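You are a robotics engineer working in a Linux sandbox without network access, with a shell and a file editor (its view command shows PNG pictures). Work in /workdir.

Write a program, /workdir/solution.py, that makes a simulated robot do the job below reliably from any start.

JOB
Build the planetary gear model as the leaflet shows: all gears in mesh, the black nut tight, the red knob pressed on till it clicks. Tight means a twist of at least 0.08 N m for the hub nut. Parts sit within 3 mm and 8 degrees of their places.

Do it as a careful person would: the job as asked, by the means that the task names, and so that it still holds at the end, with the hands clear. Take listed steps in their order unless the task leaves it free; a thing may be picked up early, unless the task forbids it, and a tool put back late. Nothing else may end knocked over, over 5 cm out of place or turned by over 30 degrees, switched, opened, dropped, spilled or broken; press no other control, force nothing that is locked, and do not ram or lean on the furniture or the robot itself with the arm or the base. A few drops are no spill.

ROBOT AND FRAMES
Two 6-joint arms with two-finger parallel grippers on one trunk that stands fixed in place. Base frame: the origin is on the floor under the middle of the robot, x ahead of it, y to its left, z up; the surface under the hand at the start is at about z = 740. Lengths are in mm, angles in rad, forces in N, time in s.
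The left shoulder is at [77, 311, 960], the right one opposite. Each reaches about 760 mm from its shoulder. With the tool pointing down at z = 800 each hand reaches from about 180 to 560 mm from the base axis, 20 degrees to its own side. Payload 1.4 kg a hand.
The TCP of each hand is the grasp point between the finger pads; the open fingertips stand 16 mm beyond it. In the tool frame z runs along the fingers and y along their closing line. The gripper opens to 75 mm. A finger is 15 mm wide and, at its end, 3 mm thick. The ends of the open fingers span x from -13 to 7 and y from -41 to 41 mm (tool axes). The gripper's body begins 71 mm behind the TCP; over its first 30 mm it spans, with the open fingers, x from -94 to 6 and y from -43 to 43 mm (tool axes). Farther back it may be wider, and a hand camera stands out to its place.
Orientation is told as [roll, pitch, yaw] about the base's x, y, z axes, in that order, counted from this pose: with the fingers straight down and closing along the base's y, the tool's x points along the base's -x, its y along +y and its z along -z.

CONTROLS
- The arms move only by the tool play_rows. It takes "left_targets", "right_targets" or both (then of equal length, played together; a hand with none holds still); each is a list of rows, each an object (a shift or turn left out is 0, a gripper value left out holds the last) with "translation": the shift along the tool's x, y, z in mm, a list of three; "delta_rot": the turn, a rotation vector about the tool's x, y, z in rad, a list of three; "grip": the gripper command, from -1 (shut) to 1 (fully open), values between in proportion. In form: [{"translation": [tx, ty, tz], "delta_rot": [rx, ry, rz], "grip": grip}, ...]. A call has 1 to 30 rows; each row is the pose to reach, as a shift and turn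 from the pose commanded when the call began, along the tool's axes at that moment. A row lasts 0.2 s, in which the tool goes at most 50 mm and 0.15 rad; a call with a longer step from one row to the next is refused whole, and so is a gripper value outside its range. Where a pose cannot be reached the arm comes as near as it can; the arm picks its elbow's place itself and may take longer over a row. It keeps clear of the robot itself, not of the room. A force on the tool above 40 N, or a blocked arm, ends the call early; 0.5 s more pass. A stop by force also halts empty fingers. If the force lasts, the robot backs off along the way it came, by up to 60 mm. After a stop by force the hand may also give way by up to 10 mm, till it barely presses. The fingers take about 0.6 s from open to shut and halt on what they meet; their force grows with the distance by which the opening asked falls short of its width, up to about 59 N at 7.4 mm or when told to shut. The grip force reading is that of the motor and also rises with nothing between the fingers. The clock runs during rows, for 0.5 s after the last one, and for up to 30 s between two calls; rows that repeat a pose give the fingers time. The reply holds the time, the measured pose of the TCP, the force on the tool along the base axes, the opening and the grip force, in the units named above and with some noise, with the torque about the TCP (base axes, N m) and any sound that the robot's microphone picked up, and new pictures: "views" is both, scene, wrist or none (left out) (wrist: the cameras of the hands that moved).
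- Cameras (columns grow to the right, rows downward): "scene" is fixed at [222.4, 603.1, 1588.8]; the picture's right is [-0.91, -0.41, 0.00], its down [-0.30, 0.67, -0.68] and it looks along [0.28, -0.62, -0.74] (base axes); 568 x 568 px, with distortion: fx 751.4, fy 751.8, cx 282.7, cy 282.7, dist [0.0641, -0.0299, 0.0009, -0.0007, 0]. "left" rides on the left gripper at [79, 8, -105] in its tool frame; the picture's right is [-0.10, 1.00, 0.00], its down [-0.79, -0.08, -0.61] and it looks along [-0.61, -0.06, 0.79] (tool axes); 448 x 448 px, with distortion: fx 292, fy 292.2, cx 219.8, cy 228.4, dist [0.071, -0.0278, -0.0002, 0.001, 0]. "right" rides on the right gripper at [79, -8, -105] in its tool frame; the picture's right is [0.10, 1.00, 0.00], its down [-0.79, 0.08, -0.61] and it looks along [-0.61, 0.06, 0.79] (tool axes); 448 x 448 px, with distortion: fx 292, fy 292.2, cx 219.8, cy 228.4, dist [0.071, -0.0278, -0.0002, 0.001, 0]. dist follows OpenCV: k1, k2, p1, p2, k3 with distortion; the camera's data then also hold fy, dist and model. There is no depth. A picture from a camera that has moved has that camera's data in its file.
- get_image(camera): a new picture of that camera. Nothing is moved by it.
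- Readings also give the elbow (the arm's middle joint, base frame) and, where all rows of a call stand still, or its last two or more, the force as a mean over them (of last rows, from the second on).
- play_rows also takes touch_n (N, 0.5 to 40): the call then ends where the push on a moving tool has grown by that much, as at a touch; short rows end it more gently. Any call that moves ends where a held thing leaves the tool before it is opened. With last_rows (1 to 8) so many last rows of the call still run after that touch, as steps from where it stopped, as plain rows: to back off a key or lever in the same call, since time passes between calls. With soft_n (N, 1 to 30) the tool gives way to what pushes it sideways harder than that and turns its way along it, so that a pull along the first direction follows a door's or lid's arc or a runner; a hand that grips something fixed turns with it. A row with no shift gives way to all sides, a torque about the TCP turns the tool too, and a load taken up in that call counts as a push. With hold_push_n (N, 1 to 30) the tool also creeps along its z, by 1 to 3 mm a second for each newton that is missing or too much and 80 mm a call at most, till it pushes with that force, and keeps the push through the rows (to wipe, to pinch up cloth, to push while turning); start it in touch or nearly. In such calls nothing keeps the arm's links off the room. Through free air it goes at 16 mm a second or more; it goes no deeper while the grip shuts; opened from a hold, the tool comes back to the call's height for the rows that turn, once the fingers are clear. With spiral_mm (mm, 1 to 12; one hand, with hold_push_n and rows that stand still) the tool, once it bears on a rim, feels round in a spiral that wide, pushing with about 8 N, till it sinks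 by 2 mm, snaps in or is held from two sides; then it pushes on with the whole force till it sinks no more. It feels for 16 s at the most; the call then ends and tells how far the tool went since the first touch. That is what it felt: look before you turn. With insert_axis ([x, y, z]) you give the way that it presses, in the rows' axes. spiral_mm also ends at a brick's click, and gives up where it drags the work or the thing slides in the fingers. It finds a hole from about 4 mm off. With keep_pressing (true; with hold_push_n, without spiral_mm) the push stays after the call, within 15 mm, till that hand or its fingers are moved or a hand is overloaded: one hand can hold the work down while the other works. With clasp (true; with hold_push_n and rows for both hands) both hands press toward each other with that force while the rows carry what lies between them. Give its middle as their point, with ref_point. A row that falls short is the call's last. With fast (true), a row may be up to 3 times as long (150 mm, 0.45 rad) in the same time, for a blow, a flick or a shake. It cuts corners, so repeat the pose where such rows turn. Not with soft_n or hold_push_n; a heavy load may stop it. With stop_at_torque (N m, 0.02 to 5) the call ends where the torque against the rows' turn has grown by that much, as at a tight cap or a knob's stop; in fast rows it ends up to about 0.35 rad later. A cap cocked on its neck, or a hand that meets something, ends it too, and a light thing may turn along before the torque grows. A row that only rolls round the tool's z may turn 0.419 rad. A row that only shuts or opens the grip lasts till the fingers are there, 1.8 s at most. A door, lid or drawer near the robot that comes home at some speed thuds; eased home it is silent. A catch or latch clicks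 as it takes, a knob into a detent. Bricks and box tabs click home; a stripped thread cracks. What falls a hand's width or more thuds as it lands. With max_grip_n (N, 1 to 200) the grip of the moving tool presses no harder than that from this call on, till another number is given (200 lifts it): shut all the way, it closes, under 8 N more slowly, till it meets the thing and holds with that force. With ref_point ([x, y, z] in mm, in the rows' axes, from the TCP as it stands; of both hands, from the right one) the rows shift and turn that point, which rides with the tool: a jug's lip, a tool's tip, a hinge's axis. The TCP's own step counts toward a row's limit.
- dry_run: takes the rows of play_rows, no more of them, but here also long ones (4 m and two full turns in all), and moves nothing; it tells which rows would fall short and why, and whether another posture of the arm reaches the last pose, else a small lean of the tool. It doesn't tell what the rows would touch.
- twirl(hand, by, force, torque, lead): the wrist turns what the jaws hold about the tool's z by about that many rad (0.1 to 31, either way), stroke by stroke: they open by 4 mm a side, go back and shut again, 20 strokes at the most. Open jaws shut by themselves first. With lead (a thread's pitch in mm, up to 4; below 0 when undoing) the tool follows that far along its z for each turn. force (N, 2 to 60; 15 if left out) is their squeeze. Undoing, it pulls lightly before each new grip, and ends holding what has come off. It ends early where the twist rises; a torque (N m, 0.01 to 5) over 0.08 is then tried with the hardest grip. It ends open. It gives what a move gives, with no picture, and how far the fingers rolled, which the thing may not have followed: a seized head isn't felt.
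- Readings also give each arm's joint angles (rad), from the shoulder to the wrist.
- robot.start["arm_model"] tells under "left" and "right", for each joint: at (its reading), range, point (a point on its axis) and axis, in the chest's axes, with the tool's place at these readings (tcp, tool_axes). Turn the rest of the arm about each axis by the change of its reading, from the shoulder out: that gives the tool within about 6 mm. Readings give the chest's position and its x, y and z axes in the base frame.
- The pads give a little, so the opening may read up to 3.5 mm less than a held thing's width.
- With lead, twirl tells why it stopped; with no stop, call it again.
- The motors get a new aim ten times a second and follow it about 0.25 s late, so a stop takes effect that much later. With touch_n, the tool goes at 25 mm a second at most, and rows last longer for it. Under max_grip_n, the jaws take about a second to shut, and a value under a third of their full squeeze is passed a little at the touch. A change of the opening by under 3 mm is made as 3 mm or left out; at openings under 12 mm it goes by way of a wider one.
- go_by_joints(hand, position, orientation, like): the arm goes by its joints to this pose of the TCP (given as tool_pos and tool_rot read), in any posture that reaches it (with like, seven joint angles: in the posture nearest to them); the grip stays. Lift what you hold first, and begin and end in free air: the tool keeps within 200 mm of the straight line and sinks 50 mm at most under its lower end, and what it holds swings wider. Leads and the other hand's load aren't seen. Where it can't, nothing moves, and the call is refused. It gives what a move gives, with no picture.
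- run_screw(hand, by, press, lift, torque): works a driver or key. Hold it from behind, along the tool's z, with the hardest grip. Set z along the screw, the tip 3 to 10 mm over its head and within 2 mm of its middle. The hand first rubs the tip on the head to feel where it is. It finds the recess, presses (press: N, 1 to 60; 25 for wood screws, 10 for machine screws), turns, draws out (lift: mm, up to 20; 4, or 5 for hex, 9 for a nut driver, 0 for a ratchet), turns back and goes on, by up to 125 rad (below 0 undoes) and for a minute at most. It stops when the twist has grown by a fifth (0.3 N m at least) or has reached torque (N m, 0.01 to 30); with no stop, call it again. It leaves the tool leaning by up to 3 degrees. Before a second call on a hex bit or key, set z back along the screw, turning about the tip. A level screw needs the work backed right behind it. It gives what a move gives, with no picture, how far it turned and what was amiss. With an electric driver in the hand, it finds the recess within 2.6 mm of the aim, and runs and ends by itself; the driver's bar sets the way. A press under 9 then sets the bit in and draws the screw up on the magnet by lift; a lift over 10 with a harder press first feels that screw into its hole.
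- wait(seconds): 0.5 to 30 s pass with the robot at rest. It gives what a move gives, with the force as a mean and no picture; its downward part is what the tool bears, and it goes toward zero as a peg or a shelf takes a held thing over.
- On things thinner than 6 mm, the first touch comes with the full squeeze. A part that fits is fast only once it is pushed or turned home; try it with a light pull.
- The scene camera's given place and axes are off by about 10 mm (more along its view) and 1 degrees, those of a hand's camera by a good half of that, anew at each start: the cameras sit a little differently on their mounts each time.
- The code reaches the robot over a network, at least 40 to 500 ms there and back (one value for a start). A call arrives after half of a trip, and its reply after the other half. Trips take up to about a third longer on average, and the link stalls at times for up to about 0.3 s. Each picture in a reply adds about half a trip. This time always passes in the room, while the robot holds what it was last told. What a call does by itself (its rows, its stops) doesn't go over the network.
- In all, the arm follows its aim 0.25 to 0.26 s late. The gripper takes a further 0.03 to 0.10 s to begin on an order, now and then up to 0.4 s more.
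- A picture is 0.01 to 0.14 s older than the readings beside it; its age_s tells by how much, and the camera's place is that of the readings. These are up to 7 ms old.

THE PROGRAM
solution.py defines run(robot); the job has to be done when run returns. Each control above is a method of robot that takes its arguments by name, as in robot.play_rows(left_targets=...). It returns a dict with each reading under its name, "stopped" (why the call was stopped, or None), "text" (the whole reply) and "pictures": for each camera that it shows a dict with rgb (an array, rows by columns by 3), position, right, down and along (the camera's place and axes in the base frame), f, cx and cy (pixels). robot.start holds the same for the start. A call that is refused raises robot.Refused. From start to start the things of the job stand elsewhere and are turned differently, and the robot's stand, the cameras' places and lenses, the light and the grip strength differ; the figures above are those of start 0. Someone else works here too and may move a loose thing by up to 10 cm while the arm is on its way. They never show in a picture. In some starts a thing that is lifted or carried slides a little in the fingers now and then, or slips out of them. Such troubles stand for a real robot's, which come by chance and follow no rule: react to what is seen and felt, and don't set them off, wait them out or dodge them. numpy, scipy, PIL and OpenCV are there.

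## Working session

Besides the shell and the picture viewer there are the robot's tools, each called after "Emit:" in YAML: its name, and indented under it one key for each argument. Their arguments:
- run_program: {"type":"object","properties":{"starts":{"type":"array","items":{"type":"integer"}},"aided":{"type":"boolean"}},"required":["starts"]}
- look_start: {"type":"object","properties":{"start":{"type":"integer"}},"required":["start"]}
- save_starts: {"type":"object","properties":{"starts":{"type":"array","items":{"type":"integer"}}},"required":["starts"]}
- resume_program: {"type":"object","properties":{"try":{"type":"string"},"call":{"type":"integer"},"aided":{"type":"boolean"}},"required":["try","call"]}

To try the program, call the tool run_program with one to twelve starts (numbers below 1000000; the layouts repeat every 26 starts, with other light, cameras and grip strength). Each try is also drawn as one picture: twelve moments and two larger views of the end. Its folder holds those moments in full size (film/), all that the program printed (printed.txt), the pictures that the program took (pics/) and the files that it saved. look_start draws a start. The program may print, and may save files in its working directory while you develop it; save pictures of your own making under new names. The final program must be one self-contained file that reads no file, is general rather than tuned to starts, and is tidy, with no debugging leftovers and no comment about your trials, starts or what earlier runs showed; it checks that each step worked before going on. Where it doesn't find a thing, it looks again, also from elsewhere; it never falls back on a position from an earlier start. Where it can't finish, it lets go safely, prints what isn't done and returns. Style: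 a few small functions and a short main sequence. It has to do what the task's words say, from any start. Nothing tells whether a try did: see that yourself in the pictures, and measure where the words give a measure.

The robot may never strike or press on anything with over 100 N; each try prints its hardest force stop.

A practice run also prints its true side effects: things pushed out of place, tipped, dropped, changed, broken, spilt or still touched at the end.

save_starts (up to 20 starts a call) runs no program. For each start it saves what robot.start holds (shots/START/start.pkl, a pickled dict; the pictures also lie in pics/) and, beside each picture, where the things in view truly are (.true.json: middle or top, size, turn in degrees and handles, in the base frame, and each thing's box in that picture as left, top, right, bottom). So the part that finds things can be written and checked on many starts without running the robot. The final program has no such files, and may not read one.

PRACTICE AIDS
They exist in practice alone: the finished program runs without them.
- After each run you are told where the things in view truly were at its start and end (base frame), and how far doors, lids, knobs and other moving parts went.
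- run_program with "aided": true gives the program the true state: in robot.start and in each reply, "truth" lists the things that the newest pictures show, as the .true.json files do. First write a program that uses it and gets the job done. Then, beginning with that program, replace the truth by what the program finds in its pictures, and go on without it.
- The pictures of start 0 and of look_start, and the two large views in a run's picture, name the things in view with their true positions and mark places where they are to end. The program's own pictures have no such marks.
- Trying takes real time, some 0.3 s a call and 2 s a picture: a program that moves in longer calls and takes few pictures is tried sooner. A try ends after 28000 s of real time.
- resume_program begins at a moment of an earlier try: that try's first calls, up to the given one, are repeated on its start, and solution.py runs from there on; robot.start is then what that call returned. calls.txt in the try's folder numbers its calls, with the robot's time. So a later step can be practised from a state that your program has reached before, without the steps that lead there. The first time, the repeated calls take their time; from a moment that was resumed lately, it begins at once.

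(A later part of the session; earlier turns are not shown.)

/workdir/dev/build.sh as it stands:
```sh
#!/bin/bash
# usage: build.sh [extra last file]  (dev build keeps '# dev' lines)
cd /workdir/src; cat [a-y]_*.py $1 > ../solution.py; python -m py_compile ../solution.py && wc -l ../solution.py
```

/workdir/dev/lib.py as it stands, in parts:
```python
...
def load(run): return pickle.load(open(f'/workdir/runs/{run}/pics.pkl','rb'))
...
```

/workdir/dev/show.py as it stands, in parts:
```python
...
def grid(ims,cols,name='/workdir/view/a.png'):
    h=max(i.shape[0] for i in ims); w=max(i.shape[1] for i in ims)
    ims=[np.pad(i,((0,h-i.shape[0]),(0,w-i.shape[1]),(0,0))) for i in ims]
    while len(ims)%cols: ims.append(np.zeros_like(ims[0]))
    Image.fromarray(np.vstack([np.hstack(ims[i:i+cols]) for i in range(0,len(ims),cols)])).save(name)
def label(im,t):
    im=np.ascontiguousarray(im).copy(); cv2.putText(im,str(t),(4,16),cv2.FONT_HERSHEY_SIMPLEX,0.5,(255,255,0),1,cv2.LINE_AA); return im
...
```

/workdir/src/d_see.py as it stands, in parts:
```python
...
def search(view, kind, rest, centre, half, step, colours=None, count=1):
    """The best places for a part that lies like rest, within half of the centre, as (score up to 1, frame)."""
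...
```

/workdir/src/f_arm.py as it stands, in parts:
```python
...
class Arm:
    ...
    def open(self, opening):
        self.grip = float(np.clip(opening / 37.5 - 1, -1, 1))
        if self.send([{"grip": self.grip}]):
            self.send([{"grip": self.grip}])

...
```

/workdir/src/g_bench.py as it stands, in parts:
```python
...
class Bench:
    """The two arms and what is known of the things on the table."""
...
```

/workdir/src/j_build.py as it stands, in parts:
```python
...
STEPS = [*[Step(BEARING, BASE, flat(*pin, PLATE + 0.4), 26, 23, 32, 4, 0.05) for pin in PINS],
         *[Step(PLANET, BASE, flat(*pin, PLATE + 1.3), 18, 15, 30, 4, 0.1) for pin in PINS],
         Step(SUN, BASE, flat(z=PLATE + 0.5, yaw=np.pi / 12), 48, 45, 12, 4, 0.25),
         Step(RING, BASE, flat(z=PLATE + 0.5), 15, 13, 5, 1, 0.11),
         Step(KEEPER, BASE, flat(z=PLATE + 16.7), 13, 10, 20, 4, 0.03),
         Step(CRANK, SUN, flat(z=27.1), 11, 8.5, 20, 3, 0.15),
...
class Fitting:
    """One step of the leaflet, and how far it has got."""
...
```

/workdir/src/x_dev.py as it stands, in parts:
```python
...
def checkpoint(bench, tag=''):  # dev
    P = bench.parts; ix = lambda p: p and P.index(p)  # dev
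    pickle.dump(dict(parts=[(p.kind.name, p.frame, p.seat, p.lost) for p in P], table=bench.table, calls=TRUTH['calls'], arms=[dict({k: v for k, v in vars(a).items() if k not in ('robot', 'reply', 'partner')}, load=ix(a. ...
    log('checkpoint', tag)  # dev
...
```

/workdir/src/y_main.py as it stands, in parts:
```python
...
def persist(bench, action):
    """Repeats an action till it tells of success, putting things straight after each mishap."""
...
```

```bash
cd /workdir/runs/038_start114 && sed -n 225,290p calls.txt | cut -c1-200; ls pics | tail -110 | head -20; cat pics/$(ls pics | grep json | tail -1)
```

```text
225 484.4 s get_image
226 486.0 s play_rows
227 488.5 s play_rows
228 488.9 s get_image
229 490.7 s play_rows
230 492.0 s play_rows
231 494.8 s play_rows
232 496.2 s play_rows
233 498.8 s play_rows
234 499.2 s get_image
235 500.9 s play_rows
236 503.3 s play_rows
237 503.7 s get_image
238 505.5 s play_rows
239 507.8 s play_rows
240 508.2 s get_image
241 509.8 s play_rows
242 511.4 s play_rows
243 513.7 s play_rows
244 514.1 s get_image
245 516.0 s play_rows
246 517.1 s play_rows
247 519.6 s play_rows
248 521.1 s play_rows
249 523.6 s play_rows
250 524.0 s get_image
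251 525.6 s play_rows
252 528.0 s play_rows
253 528.4 s get_image
254 530.2 s play_rows
255 532.5 s play_rows
256 532.9 s get_image
257 534.5 s play_rows
258 536.0 s play_rows
259 538.4 s play_rows
260 538.8 s get_image
261 540.6 s play_rows
262 541.9 s play_rows
263 544.6 s play_rows
264 546.1 s play_rows
265 548.5 s play_rows
266 548.9 s get_image
267 550.6 s play_rows
268 552.9 s play_rows
269 553.4 s get_image
270 555.2 s play_rows
271 557.5 s play_rows
272 557.9 s get_image
273 559.5 s play_rows
274 561.0 s play_rows
275 563.4 s play_rows
276 563.8 s get_image
277 565.6 s play_rows
278 566.9 s play_rows
279 569.5 s play_rows
280 570.9 s play_rows
281 573.3 s play_rows
282 573.7 s get_image
283 575.4 s play_rows
284 577.7 s play_rows
285 578.1 s get_image
286 579.9 s play_rows
287 582.2 s play_rows
288 582.6 s get_image
289 584.2 s play_rows
290 585.7 s play_rows
236_left.json
236_left.png
238_left.json
238_left.png
241_left.json
241_left.png
243_left.json
243_left.png
245_left.json
245_left.png
247_left.json
247_left.png
252_left.json
252_left.png
258_right.json
258_right.png
261_right.json
261_right.png
267_right.json
267_right.png
{"position": [475.1, -141.2, 870.4], "right": [-0.3964, 0.9171, -0.042], "down": [0.484, 0.2476, 0.8393], "along": [0.7802, 0.3124, -0.5419], "f": 292.0, "cx": 219.8, "cy": 228.4, "fy": 292.2, "dist": [0.071, -0.0278, -0.0002, 0.001, 0], "model": "radial", "age_s": 0.043}
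```

```bash
cd /workdir && cat dev/lib.py dev/show.py dev/steps.py | head -120
```

```text
import os,sys,glob,pickle,time
os.environ['DEVLIB']='1'; os.environ['OMP_NUM_THREADS']='1'; os.environ['OPENBLAS_NUM_THREADS']='1'
exec(compile(''.join(open(f).read() for f in sorted(glob.glob('/workdir/src/[a-x]_*.py'))),'src','exec'))
from show import *
cv2.setNumThreads(1)
np.set_printoptions(precision=2,suppress=True,linewidth=200)
def load(run): return pickle.load(open(f'/workdir/runs/{run}/pics.pkl','rb'))
def overlay(view,items,others=(),size=400,r=None,bright=1.0):
    at=np.concatenate([Edges(view,m,f,others,spacing=1.2).at for m,f in items])
    if not len(at): at=np.array([[0,0],[447,447.]])
    c=(at.max(0)+at.min(0))/2; r=r or (at.max(0)-at.min(0)).max()/2+6; k=size/2/r
    im=cv2.warpAffine((255*(view.rgb/255.)**bright).astype(np.uint8),np.array([[k,0,k*(r-c[0])],[0,k,k*(r-c[1])]]),(size,size),flags=cv2.INTER_CUBIC)
    for u,v in (at-c+r)*k: cv2.circle(im,(int(u*16),int(v*16)),11,(0,255,255),-1,cv2.LINE_AA,4)
    return im
PAL=np.uint8([(200,160,95),(128,128,128),(255,255,255),(0,0,0),(255,110,0),(255,255,0),(0,60,255),(0,200,0),(255,0,0),(0,255,255)])
from kin import rmat
def toolread(o,side): return pose(o[side+'_tool_pos'],rmat(o[side+'_tool_rot']))
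def refine(fn,P,free,groups,its=(2,1.5,1,1,0.7,0.7),ps=1.0,smooth=None):
    """groups: dict(views,frame,sig); fn(P,view)->Mesh"""
    P=dict(P); P0=dict(P); n=len(free); N=n+6*len(groups); F0=[g['frame'] for g in groups]
    for width in its:
        data=[]; cache={}
        for i,g in enumerate(groups):
            for v in g['views']:
                key=round(getattr(v,'opening',0),1)
                if key not in cache: cache[key]=fn(P,v),[fn(dict(P,**{k:P[k]+1e-3}),v) for k in free]
                mesh,dm=cache[key]; f=g['frame']
                e=Edges(v,mesh,f,spacing=1.5)
                if not len(e.at): continue
                off,st=e.seen(np.ceil(3*width)); Jm=np.zeros((len(off),N)); Jm[:,n+6*i:n+6*i+6]=e.slopes(f)
                for j,m in enumerate(dm):
                    x=m.ends[e.index]; Jm[:,j]=((v.project(carry(f,x[:,0]*(1-e.share)+x[:,1]*e.share))-e.at)*e.across).sum(1)/1e-3
                data.append((Jm,off,st))
        Jm,off,st=[np.concatenate(x) for x in zip(*data)]
        prior=np.diag(1/np.r_[np.full(n,ps),np.concatenate([g['sig'] for g in groups])]**2); step=np.zeros(N)
        back=np.r_[[P0[k]-P[k] for k in free],np.concatenate([gap(g['frame'],g.get('prior',f)) for g,f in zip(groups,F0)])]
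        for _ in range(8):
            pull=st*np.exp(-0.5*((off-(Jm@step)[:,None])/width)**2); w=pull.sum(1)/(pull.sum(1)+.3); t=(pull*off).sum(1)/(pull.sum(1)+1e-9)
            step=np.linalg.solve(Jm.T*w@Jm/width**2+prior,Jm.T*w@t/width**2+prior@back)
        for j,k in enumerate(free): P[k]+=step[j]
        for i,g in enumerate(groups): g['frame']=nudged(g['frame'],step[n+6*i:n+6*i+6])
    print(' '.join('%s=%.2f'%(k,P[k]) for k in free),'w %.2f rms %.2f'%(w.mean(),np.sqrt((w*(t-Jm@step)**2).sum()/w.sum())))
    return P
def rays_of(v,px):
    K=np.array([[v.focal[0],0,v.centre[0]],[0,v.focal[1],v.centre[1]],[0,0,1]])
    return np.c_[cv2.undistortPoints(np.array(px,float).reshape(-1,1,2),K,np.array(v.dist,float)).reshape(-1,2),np.ones(len(px))]
class FakeArm: pass
def vload(run,n):
    d=pickle.load(open(f'/workdir/runs/{run}/v%03d.pkl'%n,'rb'))
    v=View(dict(rgb=d['rgb'],f=d['focal'][0],fy=d['focal'][1],cx=d['centre'][0],cy=d['centre'][1],dist=d['dist'],position=d['pose'][:3,3],right=d['pose'][:3,0],down=d['pose'][:3,1],along=d['pose'][:3,2]),d['wood'] if 'wood' in d else wood_in(pickle.load(open(f'/workdir/runs/{run}/v%03d.pkl'%(1 if d['side']=='right' else 7),'rb'))['rgb'][:150]))
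    v.d=d; v.tool=d['tool']; v.opening=d['opening']; v.number=n; v.joints=d['joints']
    v.blockers=[(fingers(v.opening),v.tool),(BODY,v.tool)]
    K={k.name:k for k in globals().values() if isinstance(k,Kind)}
    v.parts=[Part(K[k],f) for k,f in d['parts'] if k in K]; v.load=d['load'] and Part(K[d['load'][0]],v.tool@d['load'][1])
    return v
import pickle,sys,numpy as np,cv2
from PIL import Image
def grid(ims,cols,name='/workdir/view/a.png'):
    h=max(i.shape[0] for i in ims); w=max(i.shape[1] for i in ims)
    ims=[np.pad(i,((0,h-i.shape[0]),(0,w-i.shape[1]),(0,0))) for i in ims]
    while len(ims)%cols: ims.append(np.zeros_like(ims[0]))
    Image.fromarray(np.vstack([np.hstack(ims[i:i+cols]) for i in range(0,len(ims),cols)])).save(name)
def label(im,t):
    im=np.ascontiguousarray(im).copy(); cv2.putText(im,str(t),(4,16),cv2.FONT_HERSHEY_SIMPLEX,0.5,(255,255,0),1,cv2.LINE_AA); return im
def zoom(im,c,r,k):
    M=np.array([[k,0,k*(r-c[0])],[0,k,k*(r-c[1])]],float)
    return cv2.warpAffine(im,M,(int(2*r*k),int(2*r*k)),flags=cv2.INTER_CUBIC)
import sys,glob,re
for d in sorted(glob.glob('/workdir/runs/%s_start*'%sys.argv[1])):
    out=[];cur=None
    for l in open(d+'/log.txt'):
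        m=re.match(r' *(\d+) c\d+ +checkpoint (.*)',l)
        if m:
            if cur: out.append('%s:%d%s'%(cur[0][:3],int(m[1])-cur[1],'*'*max(cur[2]-1,0)+('' if cur[2] else '-')))
            cur=[m[2].replace('the ',''),int(m[1]),0]
        elif ' press 0.1 ' in l: cur[2]+=1
    print(d[-2:],' '.join(out))
```

```bash
cd /workdir/dev && cat > pg.py <<'E'
import sys,glob
from show import *
run,cols=sys.argv[1],int(sys.argv[2]); ims=[]
fs=sorted(glob.glob(f'/workdir/runs/{run}/pics/*.png'),key=lambda f:int(f.split('/')[-1].split('_')[0]))
for a in sys.argv[3:]:
    p=[int(x) for x in a.split(':')]
    for i in (range(*p) if len(p)>1 else p): ims.append(label(np.array(Image.open(fs[i]).convert('RGB'))[:330,30:418],'%d %s'%(i,fs[i].split('/')[-1])))
grid(ims,cols); print(len(fs))
E
python pg.py 038_start114 4 74:86
```

```text
124
```

View /workdir/view/a.png

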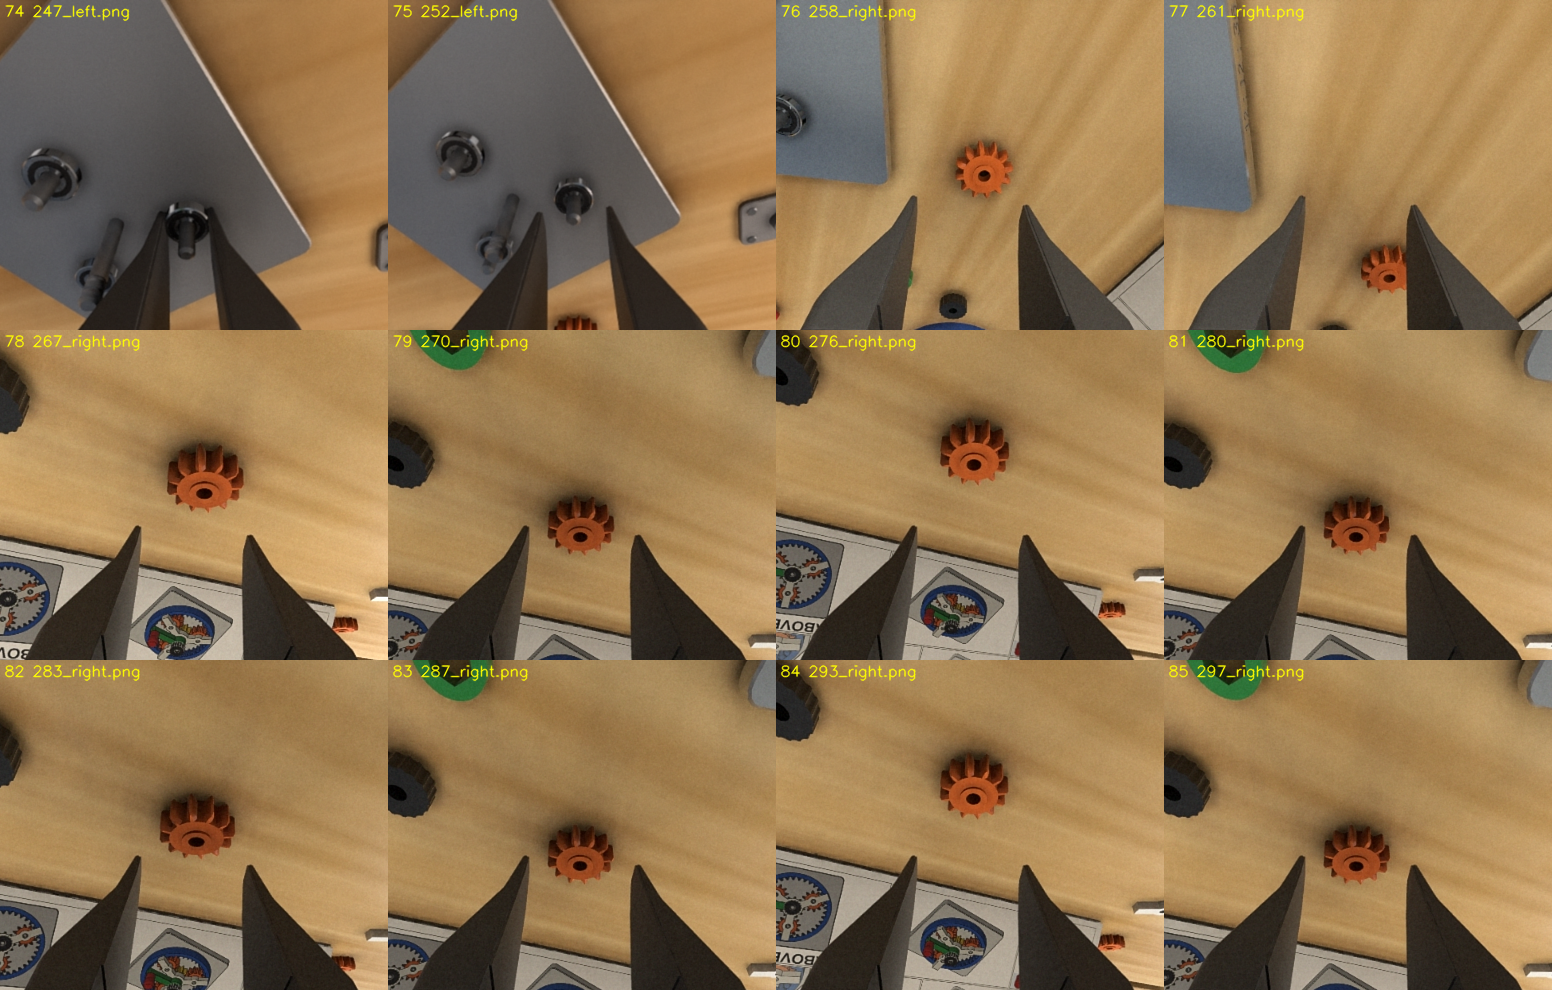

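```bash
cd /workdir/dev && python pg.py 038_start121 5 74:114:2
```

```text
488
```

View /workdir/view/a.png

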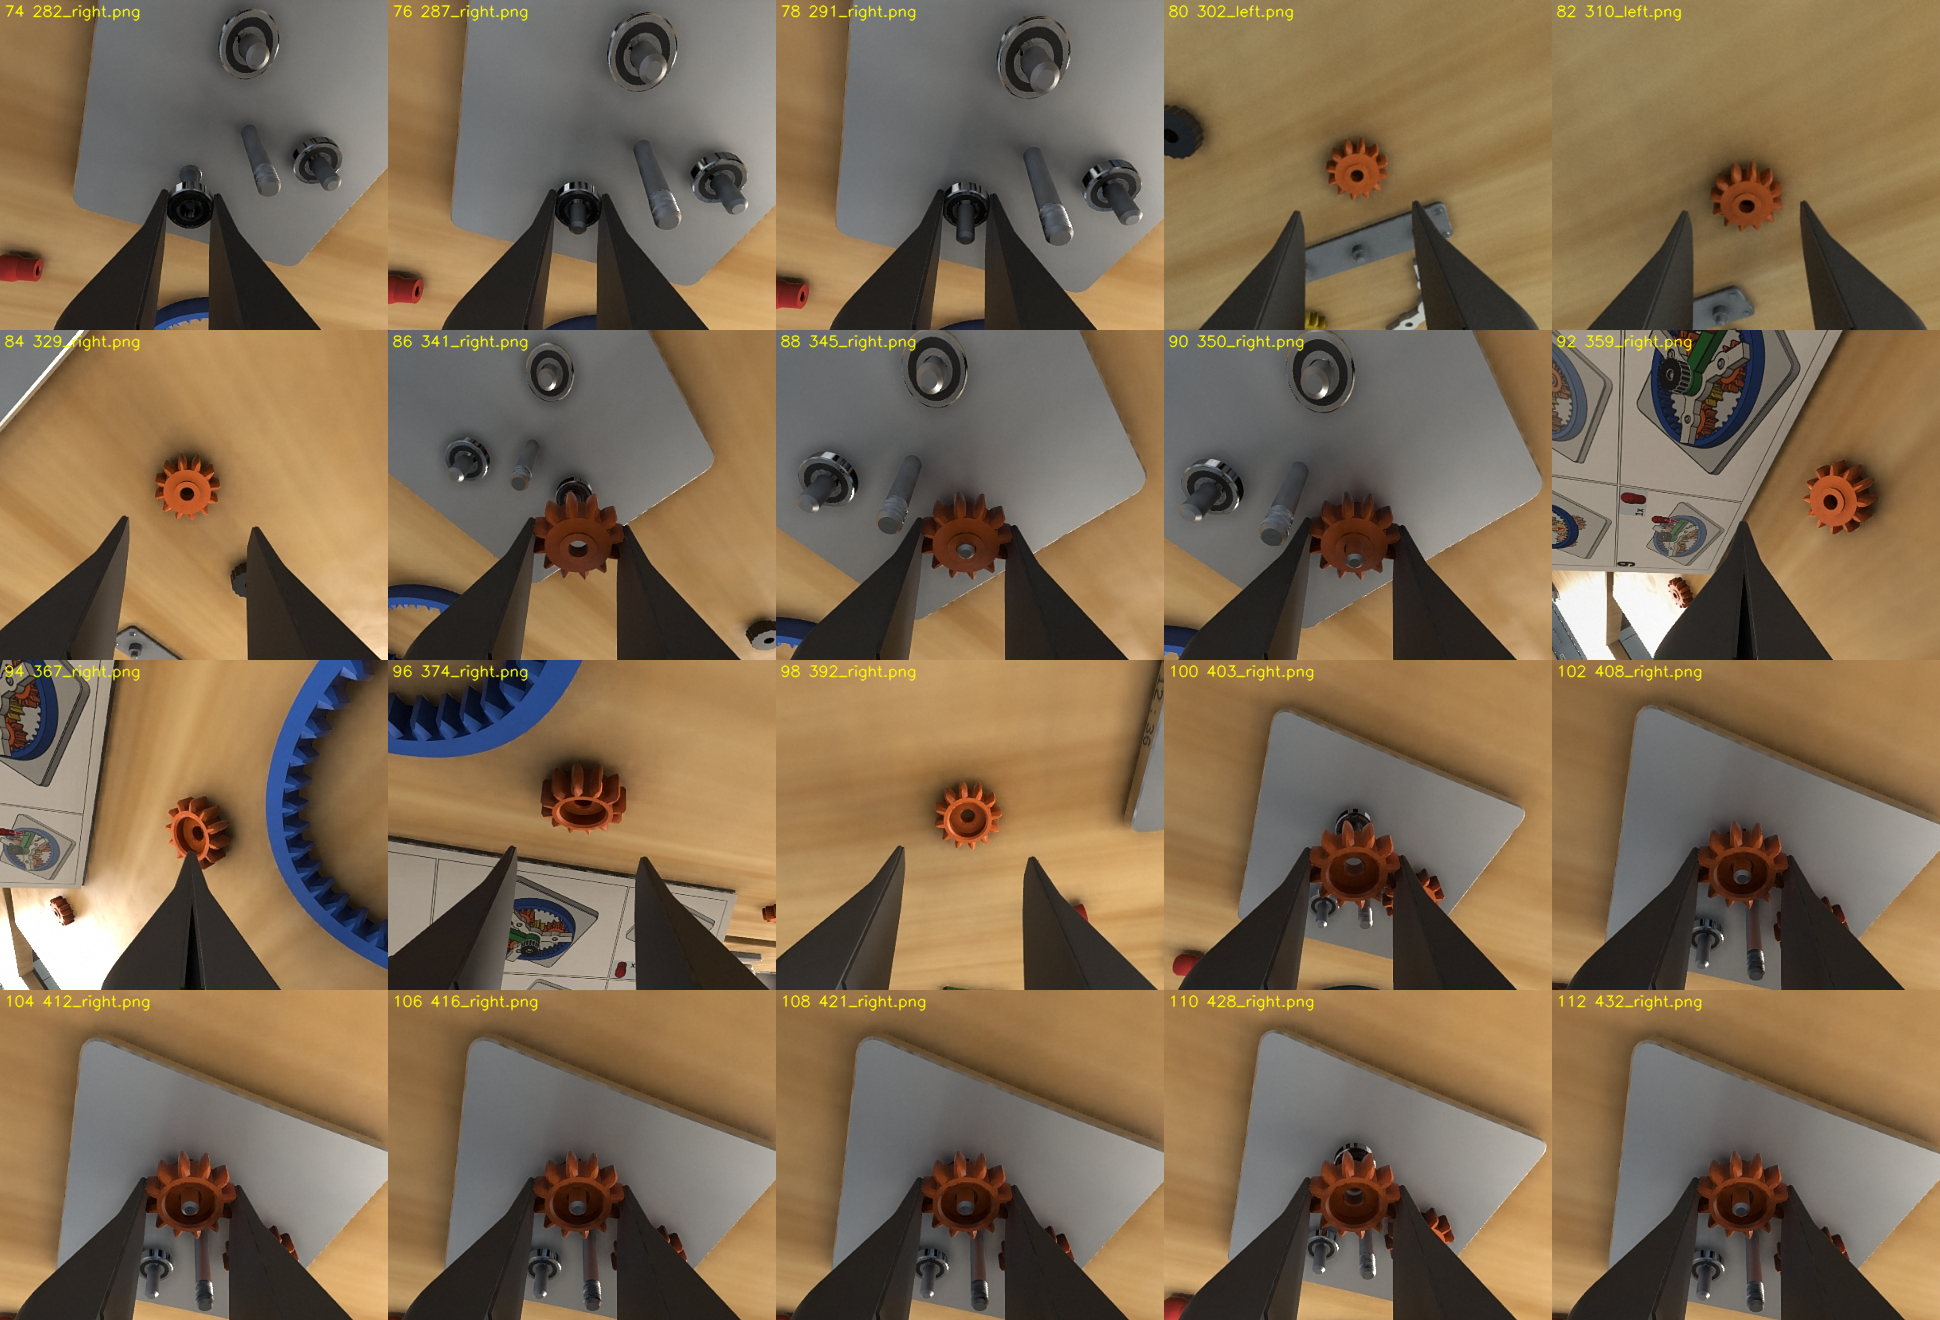

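```bash
cd /workdir && nproc && cat > src/z_try.py <<'E'
def run(robot):
    bench = Bench(Spy(robot))
    persist(bench, bench.survey)
    for step in STEPS[:5]:
        fitting = Fitting(bench, step)
        for attempt in range(3):
            checkpoint(bench, step.kind.name)
            try:
                if fitting.attempt():
                    break
            except Mishap as trouble:
                log("MISHAP", trouble)
                checkpoint(bench, 'stop'); return
    checkpoint(bench, 'end')
E
dev/build.sh z_try.py; cd dev; python pg.py 038_start121 4 92:98
```

```text
2
1781 ../solution.py
488
```

View /workdir/view/a.png

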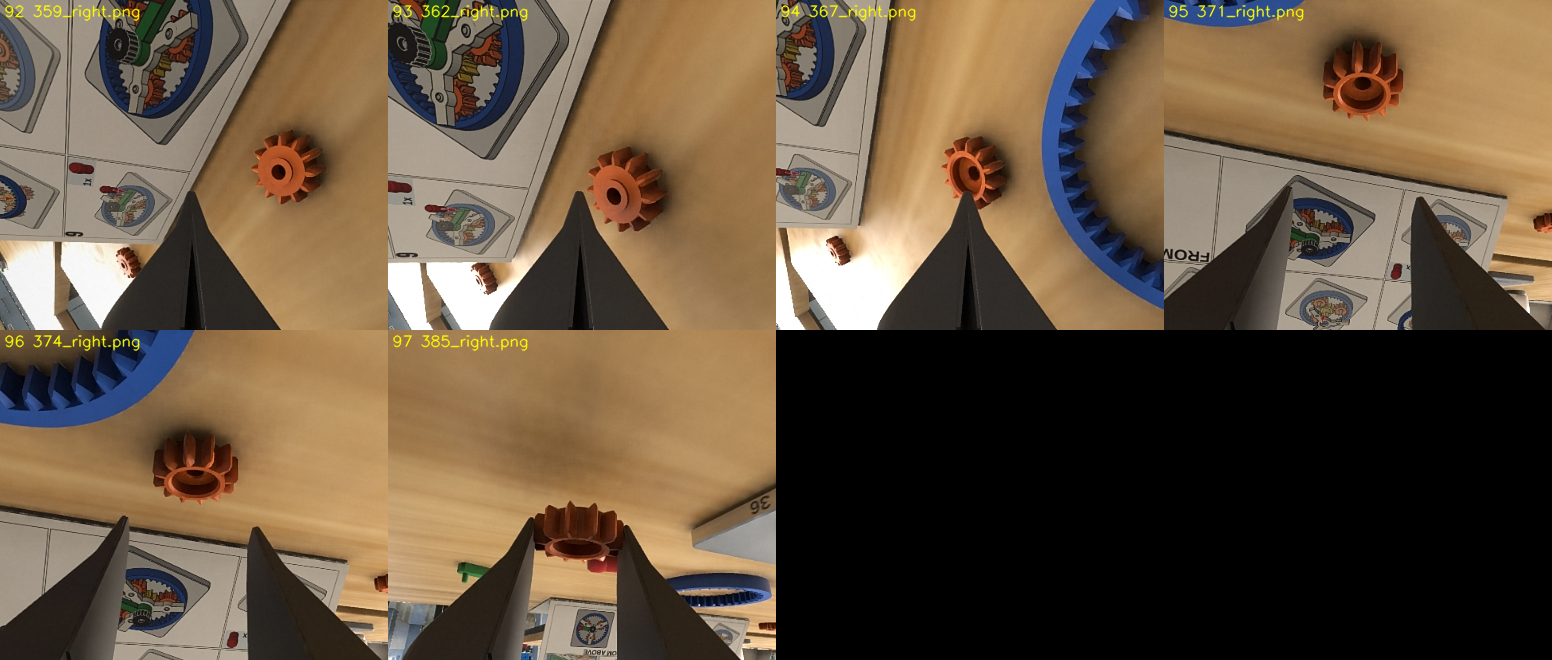

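Emit:
run_program:
  starts: [114,121]
  aided: true

```text
start 114: the program ran to its end; ended at 622 s after 280 calls; force stops 0; side effects: none; picture: runs/039_start114/film.png
truly, at the start (base frame, mm): gear base middle [386.0, -43.0, 772.0], turned 106.0 degrees; ball bearing middle [460.0, 212.0, 755.0], turned -90.0 degrees; planet gear middle [511.0, 231.0, 748.0], turned 78.0 degrees; ball bearing middle [460.0, 160.0, 755.0], turned -90.0 degrees; planet gear middle [538.0, -58.0, 748.0], turned -12.0 degrees; ball bearing middle [458.0, 122.0, 752.0], turned -88.0 degrees; planet gear middle [752.0, 192.0, 748.0], turned -100.0 degrees; sun gear middle [370.0, 165.0, 758.0], turned -7.0 degrees; ring gear middle [612.0, -309.0, 747.0], turned 3.0 degrees; three-armed keeper middle [611.0, 179.0, 744.0], turned 90.0 degrees; crank arm middle [508.0, -217.0, 750.0], turned -100.0 degrees; hub nut middle [575.0, -209.0, 747.0], turned 107.0 degrees; crank knob middle [399.0, -290.0, 749.0], turned -49.0 degrees
truly, at the end (base frame, mm): gear base middle [386.0, -43.0, 772.0], turned 106.0 degrees; ball bearing middle [394.0, -8.0, 759.0], turned -103.0 degrees; planet gear middle [412.0, -68.0, 763.0], turned 32.0 degrees; planet gear middle [350.0, -53.0, 763.0], turned 89.0 degrees; planet gear middle [752.0, 192.0, 748.0], turned -100.0 degrees; sun gear middle [370.0, 165.0, 758.0], turned -7.0 degrees; ring gear middle [612.0, -309.0, 747.0], turned 3.0 degrees; three-armed keeper middle [611.0, 179.0, 744.0], turned 90.0 degrees; crank arm middle [508.0, -217.0, 750.0], turned -100.0 degrees; hub nut middle [575.0, -209.0, 747.0], turned 107.0 degrees; crank knob middle [399.0, -290.0, 749.0], turned -49.0 degrees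; leaflet middle [809.0, -75.0, 873.0], turned -88.0 degrees

start 121: the program ran to its end; ended at 880 s after 428 calls; force stops 0; side effects: pg planet1 is still touched; picture: runs/039_start121/film.png
truly, at the start (base frame, mm): gear base middle [356.0, -206.0, 772.0], turned -2.0 degrees; ball bearing middle [460.0, 162.0, 755.0], turned -91.0 degrees; planet gear middle [761.0, 208.0, 748.0], turned -29.0 degrees; ball bearing middle [460.0, 110.0, 755.0], turned -90.0 degrees; planet gear middle [681.0, -45.0, 748.0], turned 145.0 degrees; ball bearing middle [460.0, 58.0, 755.0], turned -90.0 degrees; planet gear middle [391.0, 138.0, 748.0], turned 72.0 degrees; sun gear middle [534.0, 19.0, 758.0], turned -148.0 degrees; ring gear middle [559.0, -147.0, 747.0], turned 0.0 degrees; three-armed keeper middle [542.0, 150.0, 744.0], turned 86.0 degrees; crank arm middle [611.0, -403.0, 750.0], turned -115.0 degrees; hub nut middle [323.0, 48.0, 747.0], turned 57.0 degrees; crank knob middle [501.0, -314.0, 749.0], turned 101.0 degrees
truly, at the end (base frame, mm): gear base middle [357.0, -206.0, 772.0], turned -2.0 degrees; ball bearing middle [387.0, -225.0, 759.0], turned -154.0 degrees; planet gear middle [761.0, 208.0, 748.0], turned -29.0 degrees; ball bearing middle [325.0, -223.0, 758.0], turned -151.0 degrees; planet gear middle [327.0, -223.0, 795.0], turned 43.0 degrees; ball bearing middle [358.0, -170.0, 759.0], turned 11.0 degrees; planet gear middle [358.0, -171.0, 763.0], turned 103.0 degrees; sun gear middle [525.0, 27.0, 758.0], turned -149.0 degrees; ring gear middle [559.0, -147.0, 747.0], turned 0.0 degrees; three-armed keeper middle [542.0, 150.0, 744.0], turned 86.0 degrees; crank arm middle [611.0, -403.0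, 750.0], turned -115.0 degrees; hub nut middle [323.0, 48.0, 747.0], turned 57.0 degrees; crank knob middle [501.0, -314.0, 749.0], turned 101.0 degrees
```

```bash
cd /workdir/runs && grep -n -E "calibrated|fingers" 039_start114/log.txt | cut -c1-330; awk '/checkpoint planet/{f=1} f' 039_start114/log.txt | head -50 | cut -c1-200; echo; grep -n -E "calibrated" 039_start121/log.txt | cut -c1-330; grep -B8 -A22 -m1 "drag from" 039_start121/log.txt | cut -c1-200
```

```text
4:  65 c44   fingers [-9.   4.  13.5] 0.611253687935596
5:  65 c44   fingers [-6.3 -3.   0.4] 0.526732176504179
21: 148 c76   calibrated 0.77 1.8 [array([-6. , -0.6,  5.6, 82.3, 24.8, 40.7, -0.1, -0.1,  0.1,  4.2,  0.9, -0.6,  1.7, -0.6, -0.8]), array([  0.6,   0.6,  -0.2, -53.4,  46.5,  27.4,  -0.2,  -0. ,   0. ,  -1.1,   0.8,  -0.5,  -1.7,   0.8,  -0.7])] TRUE-me [ 1.7 -0.1 -1. ] foot [740.0, 804.0] tilt 0 yaw 106.0
 475 c219  checkpoint planet
 475 c219  plan planet right final cost 1.26 tilt 0.01 rolls [-1.7, -0.2]
 490 c225    notice planet ['0.57', '0.28']
 490 c225    noticed 75 planet [550.8 -55.9 750.5] [15.3  0.5  2.8] TRUE-me [-12.8  -2.1  -2.5] foot [740.0, 755.0] tilt 0 yaw -12.0
 490 c225  plan planet right final cost 0.33 tilt 0.00 rolls [-1.6, -0.2]
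 494 c228    notice planet ['0.55', '0.55']
 494 c228    noticed 76 planet [554.2 -55.2 752.1] [3.4 0.7 1.6] TRUE-me [-16.2  -2.8  -4.1] foot [740.0, 755.0] tilt 0 yaw -12.0
 498 c229     land [-5.7 -1.1 -4.2] [-0.4  1.   0.1] [ -2.3  11.9 -40.1   9.1   0.    0.1] [0. 0. 0. 0. 0. 0.]
 501 c230     land [-1.8 -0.1  2.2] [-0.   0.4  0.2] [ -0.6   1.    6.5 -13.8  -1.9  -3.5] [ 0.2 -0.4 -2.6  5.5  0.8  1.4]
 504 c231     sink [1.6 0.  2.4] [ 0.  -0.1  0. ]
 506 c232     shut 38.8 39.7
 517 c237    hold 77 [ 0.5 -0.2  0.5 -0.  -0.   0.1] 0.45
 517 c237    base 77 [ 2.2  2.9  1.4 -0.1 -0.   0.4] 0.41
 521 c238     land [0.6 1.4 0.9] [0.2 0.  0.3] [-0.9 -0.9  6.  -2.3 -3.1 -4. ] [ 0.4  0.4 -2.4  0.9  1.2  1.6]
 521 c239    hold 78 [-0.1 -0.   0.2  0.   0.   0. ] 0.45
 521 c239    base 78 [-2.2 -0.4  0.2  0.   0.   0. ] 0.53
 526 c241    hold 79 [ 0.   0.  -0.1 -0.  -0.3 -0.1] 0.40
 526 c241    base 79 [-0.4  0.3  0.1  0.  -0.   0. ] 0.50
 526 c241     press 0.1 [-0.4 -0.9  5.8  0.2 -0.1 -0.1] TRUE-me [ 3.5 -2.2 -1.3] foot [761.0, 777.0] tilt 0 yaw 91.0
 534 c243    hold 80 [-0.1 -0.   0.1  0.1 -0.1 -0.1] 0.39
 534 c243    base 80 [ 0.  -0.5  0.3  0.   0.  -0. ] 0.50
 534 c243     press 0.25 [ 0.1  0.   1.3  0.1 -0.3 -0.2] TRUE-me [ 2.9 -1.6 -2. ] foot [756.0, 772.0] tilt 0 yaw 91.0
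 541 c245    hold 81 [-0.  0.  0.  0.  0. -0.] 0.40
 541 c245    base 81 [-0.1 -0.2  0.3  0.   0.   0. ] 0.50
 541 c245     press 0.45 [-0.1  0.5  2.5  0.2  0.  -0.4] TRUE-me [ 3.2 -0.9 -2.5] foot [758.0, 773.0] tilt 0 yaw 91.0
 547 c249    base 82 [ 2.6 -0.7  1.2 -0.  -0.   0.1] 0.44
 547 c249    settle 82 planet [-0.9  0.2 -2.7  0.2 -1.3  0.3] 0.44 col 0.75 TRUE-me [ 1.7 -0.9 -0.5] foot [755.0, 771.0] tilt 0 yaw 92.0
 547 c249  checkpoint planet
 547 c249  plan planet left final cost 1.86 tilt 0.25 rolls [-0.1, -0.2]
 560 c255    notice keeper ['0.63', '0.63']
 560 c255    noticed 83 keeper [620.2 182.8 742. ] [-1.4  0.5 -1.3] TRUE-me [-9.2 -3.8  2. ] foot [740.0, 749.0] tilt 0 yaw 90.0
 560 c255    notice planet ['0.53', '0.53']
 560 c255    noticed 83 planet [505.9 233.8 746.6] [-0.8  1.1 -0.2] TRUE-me [ 5.1 -2.8  1.4] foot [740.0, 755.0] tilt 0 yaw 78.0
 560 c255  plan planet left final cost 0.61 tilt 0.25 rolls [-0.1, -0.2]
 564 c258    notice keeper ['0.64', '0.64']
 564 c258    noticed 84 keeper [620.4 181.5 742.5] [ 0.2 -1.2  0.5] TRUE-me [-9.4 -2.5  1.5] foot [740.0, 749.0] tilt 0 yaw 90.0
 564 c258    notice planet ['0.52', '0.51']
 564 c258    noticed 84 planet [506.1 232.8 746.7] [ 0.3 -0.9  0.1] TRUE-me [ 4.9 -1.8  1.3] foot [740.0, 755.0] tilt 0 yaw 78.0
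 569 c259     land [1.1 0.4 1. ] [-0.2 -0.4  0.1] [-1.8  5.1 -5.7  8.8  1.9 -0.4] [ 1.6  0.5 -3.   2.3  4.1  1. ]
 572 c260     sink [-0.1 -0.2 -0.2] [-0.2 -0.1 -0.2]
 574 c261     shut 38.8 39.7
 583 c266    hold 85 [-0.   0.1  0.3 -0.3 -0.3 -0.2] 0.48
 583 c266    base 85 [-0.2 -1.6 -2.5  0.  -0.  -0.3] 0.62
 588 c267     land [-0.9  0.1 -1.4] [ 0.2  0.3 -0.1] [ 0.5 -5.2  4.6 -5.   1.8  1.1] [ 1.3  2.6 -4.8  4.3  3.4  0.6]
 588 c268    hold 86 [-0.1 -0.   0.1  0.1 -0.2 -0. ] 0.46
 588 c268    base 86 [-0.5 -0.3 -0.1 -0.   0.   0.1] 0.59
 592 c270    hold 87 [ 0.4 -0.  -0.5  0.  -0.1  0. ] 0.33
 592 c270    hold 87 [ 0.6  0.  -0.8  0.1 -0.  -0. ] 0.33
 592 c270    base 87 [-0.3  0.3 -0.1 -0.   0.  -0.1] 0.59
 592 c270     press 0.1 [ 0.3  0.5  7.5 -0.2  0.1  0.1] TRUE-me [ 1.6 -0.6 -1.1] foot [762.0, 778.0] tilt 0 yaw 32.0

20: 117 c74   calibrated 0.60 1.8 [array([  0.3,  -1.8,   2.7, -41.6, -61.6,  30.4,  -0.4,   0.1,  -0.1,  -1.4,  -8.7,  -2.4,   0.4,  -1.6,   0.6]), array([ -1.9,   2.9,   3.6, -20.3,  19.6,  58.1,   0. ,  -0.1,   0.1,   2.5,  -6.8,  -0.4,  -0.5,   1.7,  -2.4])] TRUE-me [ 0.2 -0.5 -1. ] foot [740.0, 804.0] tilt 0 yaw -2.0
 568 c301  drag planet right cost 2.77 tilt 0.80
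 576 c305    notice planet ['0.57', '0.57']
 576 c305    noticed 88 planet [683.6 -51.  748.6] [0.6 0.8 0.5] TRUE-me [-2.6  6.  -0.6] foot [740.0, 755.0] tilt 0 yaw 145.0
 576 c305  drag planet right cost 1.83 tilt 0.80
 581 c307     land [ 0.8 -0.3 -5.8] [-0.3  0.   0.2] [  0.9 -16.8  10.6   4.3   0.3  -6. ] [ -0.1  -3.9  15.8 -11.    1.8   3. ]
 581 c308    notice planet ['0.49', '0.49']
 581 c308    noticed 89 planet [682.8 -51.2 747.5] [-0.8 -0.2 -1.1] TRUE-me [-1.8  6.2  0.5] foot [740.0, 755.0] tilt 0 yaw 145.0
 581 c308  drag planet right cost 2.63 tilt 0.80
 585 c309     drag from 0 [-0.7 -1.3  4.2  0.   0.  -0. ]
 592 c311     drag to [ -7.6  -5.8 -16.3  -0.    0.   -0. ]
 594 c313    notice planet ['0.49', '0.05']
 594 c313    noticed 91 planet [636.6 -44.3 749.1] [-46.2   6.8   1.6] TRUE-me [-1.6  5.3 -1.1] foot [740.0, 755.0] tilt 180 yaw 28.0
 594 c313  checkpoint planet
 594 c313  plan planet right [310. -40. 740.] cost 3.65 tilt 0.72 rolls [0.1, 0.6]
 601 c317    notice planet ['0.51', '0.52']
 601 c317    noticed 92 planet [636.3 -42.6 749.2] [-0.3  1.7  0. ] TRUE-me [-1.3  3.6 -1.2] foot [740.0, 755.0] tilt 180 yaw 28.0
 601 c317  plan planet right [310. -40. 740.] cost 2.47 tilt 0.72 rolls [0.1, 0.6]
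 604 c320    notice planet ['0.47', '0.47']
 604 c320    noticed 93 planet [636.1 -43.5 749.4] [-0.2 -1.   0.2] TRUE-me [-1.1  4.5 -1.4] foot [740.0, 755.0] tilt 180 yaw 28.0
 608 c321     land [ 0.1  1.4 -1.7] [0.1 0.1 0.1] [-1.5 -7.4  7.9 -1.2 -1.7  2.2] [ 1.4  1.9 -8.6 -0.1 -0.8  2.8]
 611 c322     sink [-0.9 -1.7 -5.7] [-0.1  0.6  0.2]
 614 c323     sink [-1.4 -0.  -5. ] [-0.2  0.3  0.1]
 617 c324     sink [ 0.1 -0.2 -1.8] [ 0.1  0.  -0.1]
 619 c325     shut 39.1 39.7
 629 c330    hold 94 [ 0.2  0.   0.8 -0.   0.2 -0.1] 0.33
 629 c330    hold 94 [ 0.1  0.   1.   0.   0.2 -0.1] 0.34
 633 c331     put [-3.6 -7.4 -1.8 -0.   0.  -0. ]
 637 c334  checkpoint planet
 637 c334  plan planet right final cost 0.71 tilt 0.00 rolls [0.0, -0.0]
 642 c337    notice nut ['0.69', '0.69']
 642 c337    noticed 95 nut [326.2  50.9 747.7] [-2.   0.3 -0.5] TRUE-me [-3.2 -2.9 -0.7] foot [740.0, 755.0] tilt 0 yaw 57.0
```

```bash
cd /workdir/dev && cat > t35.py <<'E'
from lib import *
import re
for run in sys.argv[1:]:
  for l in open(f'/workdir/runs/{run}/log.txt'):
    m=re.search(r'noticed (\d+) (planet|sun|nut|ring|knob) (\[.*?\]) .*TRUE-me (\[.*?\])',l)
    if m:
        d=pickle.load(open(f'/workdir/runs/{run}/v%03d.pkl'%int(m[1]),'rb'))
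        print(m[1],m[2],d['side'],m[3],m[4],d['joints'],'pitch %.2f'%d['joints'][1:4].sum())
E
python t35.py 039_start114; grep sight ../runs/039_start114/log.txt | cut -c1-150; cd ../runs; for r in 035_* 034_*; do python - $r <<'E'
import re,sys,numpy as np
e=[]
for l in open(sys.argv[1]+'/log.txt'):
    m=re.search(r'noticed (\d+) (planet|sun|nut|ring|knob) (\[.*?\]) .*TRUE-me \[(.*?)\]',l)
    if m: e.append(np.linalg.norm(np.array(m[4].split(),float)[:2]))
    if 'calibrated' in l: c=re.findall(r'array\(\[(.*?)\]',l)
print(sys.argv[1],np.percentile(e,[50,90,100]).round(1),[x.split(',')[3].strip() for x in c])
E
done
```

```text
34 ring right [ 609.5 -310.1  745.7] [2.5 1.1 1.3] [ 0.02  0.75 -0.26 -0.97 -0.02 -0.06] pitch -0.48
35 knob right [ 397.1 -290.5  749.7] [ 1.9  0.5 -0.7] [ 0.05  0.61  0.18 -0.87 -0.02 -0.06] pitch -0.08
37 nut right [ 589.2 -209.6  748.7] [-14.2   0.6  -1.7] [ 0.21  1.11 -0.8  -0.6  -0.02 -0.07] pitch -0.29
38 planet right [535.5 -56.4 747.8] [ 2.5 -1.6  0.2] [ 0.52  0.86 -0.33 -1.02 -0.04 -0.06] pitch -0.49
39 sun left [367.4 164.9 758.2] [ 2.6  0.1 -0.2] [-0.42  0.66 -0.02 -0.58 -0.05 -0.01] pitch 0.06
41 planet left [746.8 196.4 745. ] [ 5.2 -4.4  3. ] [-0.16  1.01 -0.49 -1.25 -0.04 -0.01] pitch -0.74
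42 planet left [506.5 233.4 746.4] [ 4.5 -2.4  1.6] [-0.16  0.88 -0.4  -0.62 -0.04 -0.01] pitch -0.13
53 planet left [506.2 231.7 747.6] [ 4.8 -0.7  0.4] [-0.31  0.66 -0.   -0.84 -0.03  0.03] pitch -0.19
54 planet left [506.  232.6 748. ] [ 5.  -1.6  0. ] [-0.31  0.73  0.01 -0.93 -0.02  0.03] pitch -0.19
65 planet left [506.7 232.8 747.5] [ 4.3 -1.8  0.5] [-0.19  0.86 -0.35 -0.46 -0.05  0.15] pitch 0.05
66 planet left [506.7 232.6 746.8] [ 4.3 -1.6  1.2] [-0.19  0.92 -0.32 -0.54 -0.05  0.15] pitch 0.07
75 planet right [550.8 -55.9 750.5] [-12.8  -2.1  -2.5] [ 0.42  1.11 -0.86 -0.35 -0.02 -1.7 ] pitch -0.09
76 planet right [554.2 -55.2 752.1] [-16.2  -2.8  -4.1] [ 0.42  1.24 -0.95 -0.37 -0.02 -1.7 ] pitch -0.09
83 planet left [505.9 233.8 746.6] [ 5.1 -2.8  1.4] [-0.13  0.79 -0.22 -0.76 -0.07 -0.11] pitch -0.19
84 planet left [506.1 232.8 746.7] [ 4.9 -1.8  1.3] [-0.14  0.84 -0.16 -0.88 -0.07 -0.11] pitch -0.19
  77 c48   sight 18 [389.7 -22.  742. ] [  0.5  -8.3 105.9] 0.43 ['0.43', '0.43']
  82 c50   sight 19 [383.7 -19.3 756.5] [ -0.6  -6.5 104.3] 0.59 ['0.34', '0.59']
  86 c52   sight 20 [383.1 -24.5 762.2] [ -0.2  -6.1 104. ] 0.53 ['0.30', '0.53']
  91 c54   sight 21 [384.5 -23.3 742.7] [ -2.4  -4.7 105. ] 0.66 ['0.66', '0.66']
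  95 c56   sight 22 [387.  -23.  749.2] [ -1.8  -5.6 104.6] 0.56 ['0.56', '0.56']
 100 c58   sight 23 [387.9 -35.9 746.3] [ -2.9  -2.8 105.2] 0.57 ['0.57', '0.57']
 104 c60   sight 24 [385.9 -38.5 738.7] [ -3.5  -2.3 105.9] 0.59 ['0.59', '0.58']
 119 c64   sight 25 [377.4 -40.9 745.3] [  2.    4.2 105.6] 0.47 ['0.47', '0.47']
 123 c66   sight 26 [376.6 -39.3 741.1] [  1.8   3.3 104.9] 0.46 ['0.46', '0.46']
 128 c68   sight 27 [376.7 -30.  739.5] [  4.2   2.1 104.8] 0.58 ['0.58', '0.58']
 133 c70   sight 28 [376.  -30.7 736.8] [  4.2   1.9 104.5] 0.60 ['0.60', '0.59']
 138 c72   sight 29 [378.1 -32.8 728.3] [  3.6   0.8 103.8] 0.50 ['0.50', '0.50']
 144 c74   sight 30 [373.3 -33.4 741.4] [  3.6   2.8 104.7] 0.61 ['0.61', '0.61']
 148 c76   sight 31 [377.5 -24.  736. ] [  5.8   0.8 105.6] 0.55 ['0.55', '0.55']
035_start88 [ 5.2 13.6 16.6] ['73.4', '-54.2']
035_start89 [2.7 4.4 4.6] ['32.7', '-53.7']
035_start90 [2.1 3.6 4.2] ['-27.3', '20.2']
035_start91 [2.8 4.  6.1] ['4.5', '5.6']
035_start92 [3.4 4.4 5.5] ['-46.3', '-23.4']
035_start93 [4.2 5.4 5.7] ['-23.8', '-1.4']
035_start94 [2.4 3.7 4.1] ['27.5', '28.7']
035_start95 [4.5 6.  7.1] ['-39.9', '-23.9']
035_start96 [2.2 5.2 8.6] ['16.4', '15.']
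035_start97 [ 3.8  7.3 10.2] ['-71.1', '-1.3']
035_start98 [ 3.5 15.  19.7] ['0.8', '-121.8']
035_start99 [ 3.4 12.8 16.9] ['-102.3', '20.']
034_start75 [1.6 3.3 3.9] ['48.5', '-8.6']
034_start76 [ 2.4 12.3 19.1] ['103.5', '40.4']
034_start77 [2.9 4.7 6.8] ['-4.1', '9.3']
034_start78 [2.8 4.4 5.7] ['-4.1', '-6.5']
034_start79 [ 1.9  6.6 12.5] ['64.', '15.9']
034_start81 [2.8 3.6 4.3] ['12.8', '-27.4']
034_start82 [4.1 5.2 5.9] ['-25.1', '-27.4']
034_start83 [1.8 4.  4.7] ['36.7', '74.8']
034_start84 [2.4 4.  7.6] ['37.9', '40.2']
034_start85 [ 2.6  8.4 10.7] ['-51.9', '-30.6']
034_start86 [3.9 5.4 6. ] ['-38.5', '41.9']
034_start87 [2.5 3.2 4. ] ['26.5', '44.2']
```

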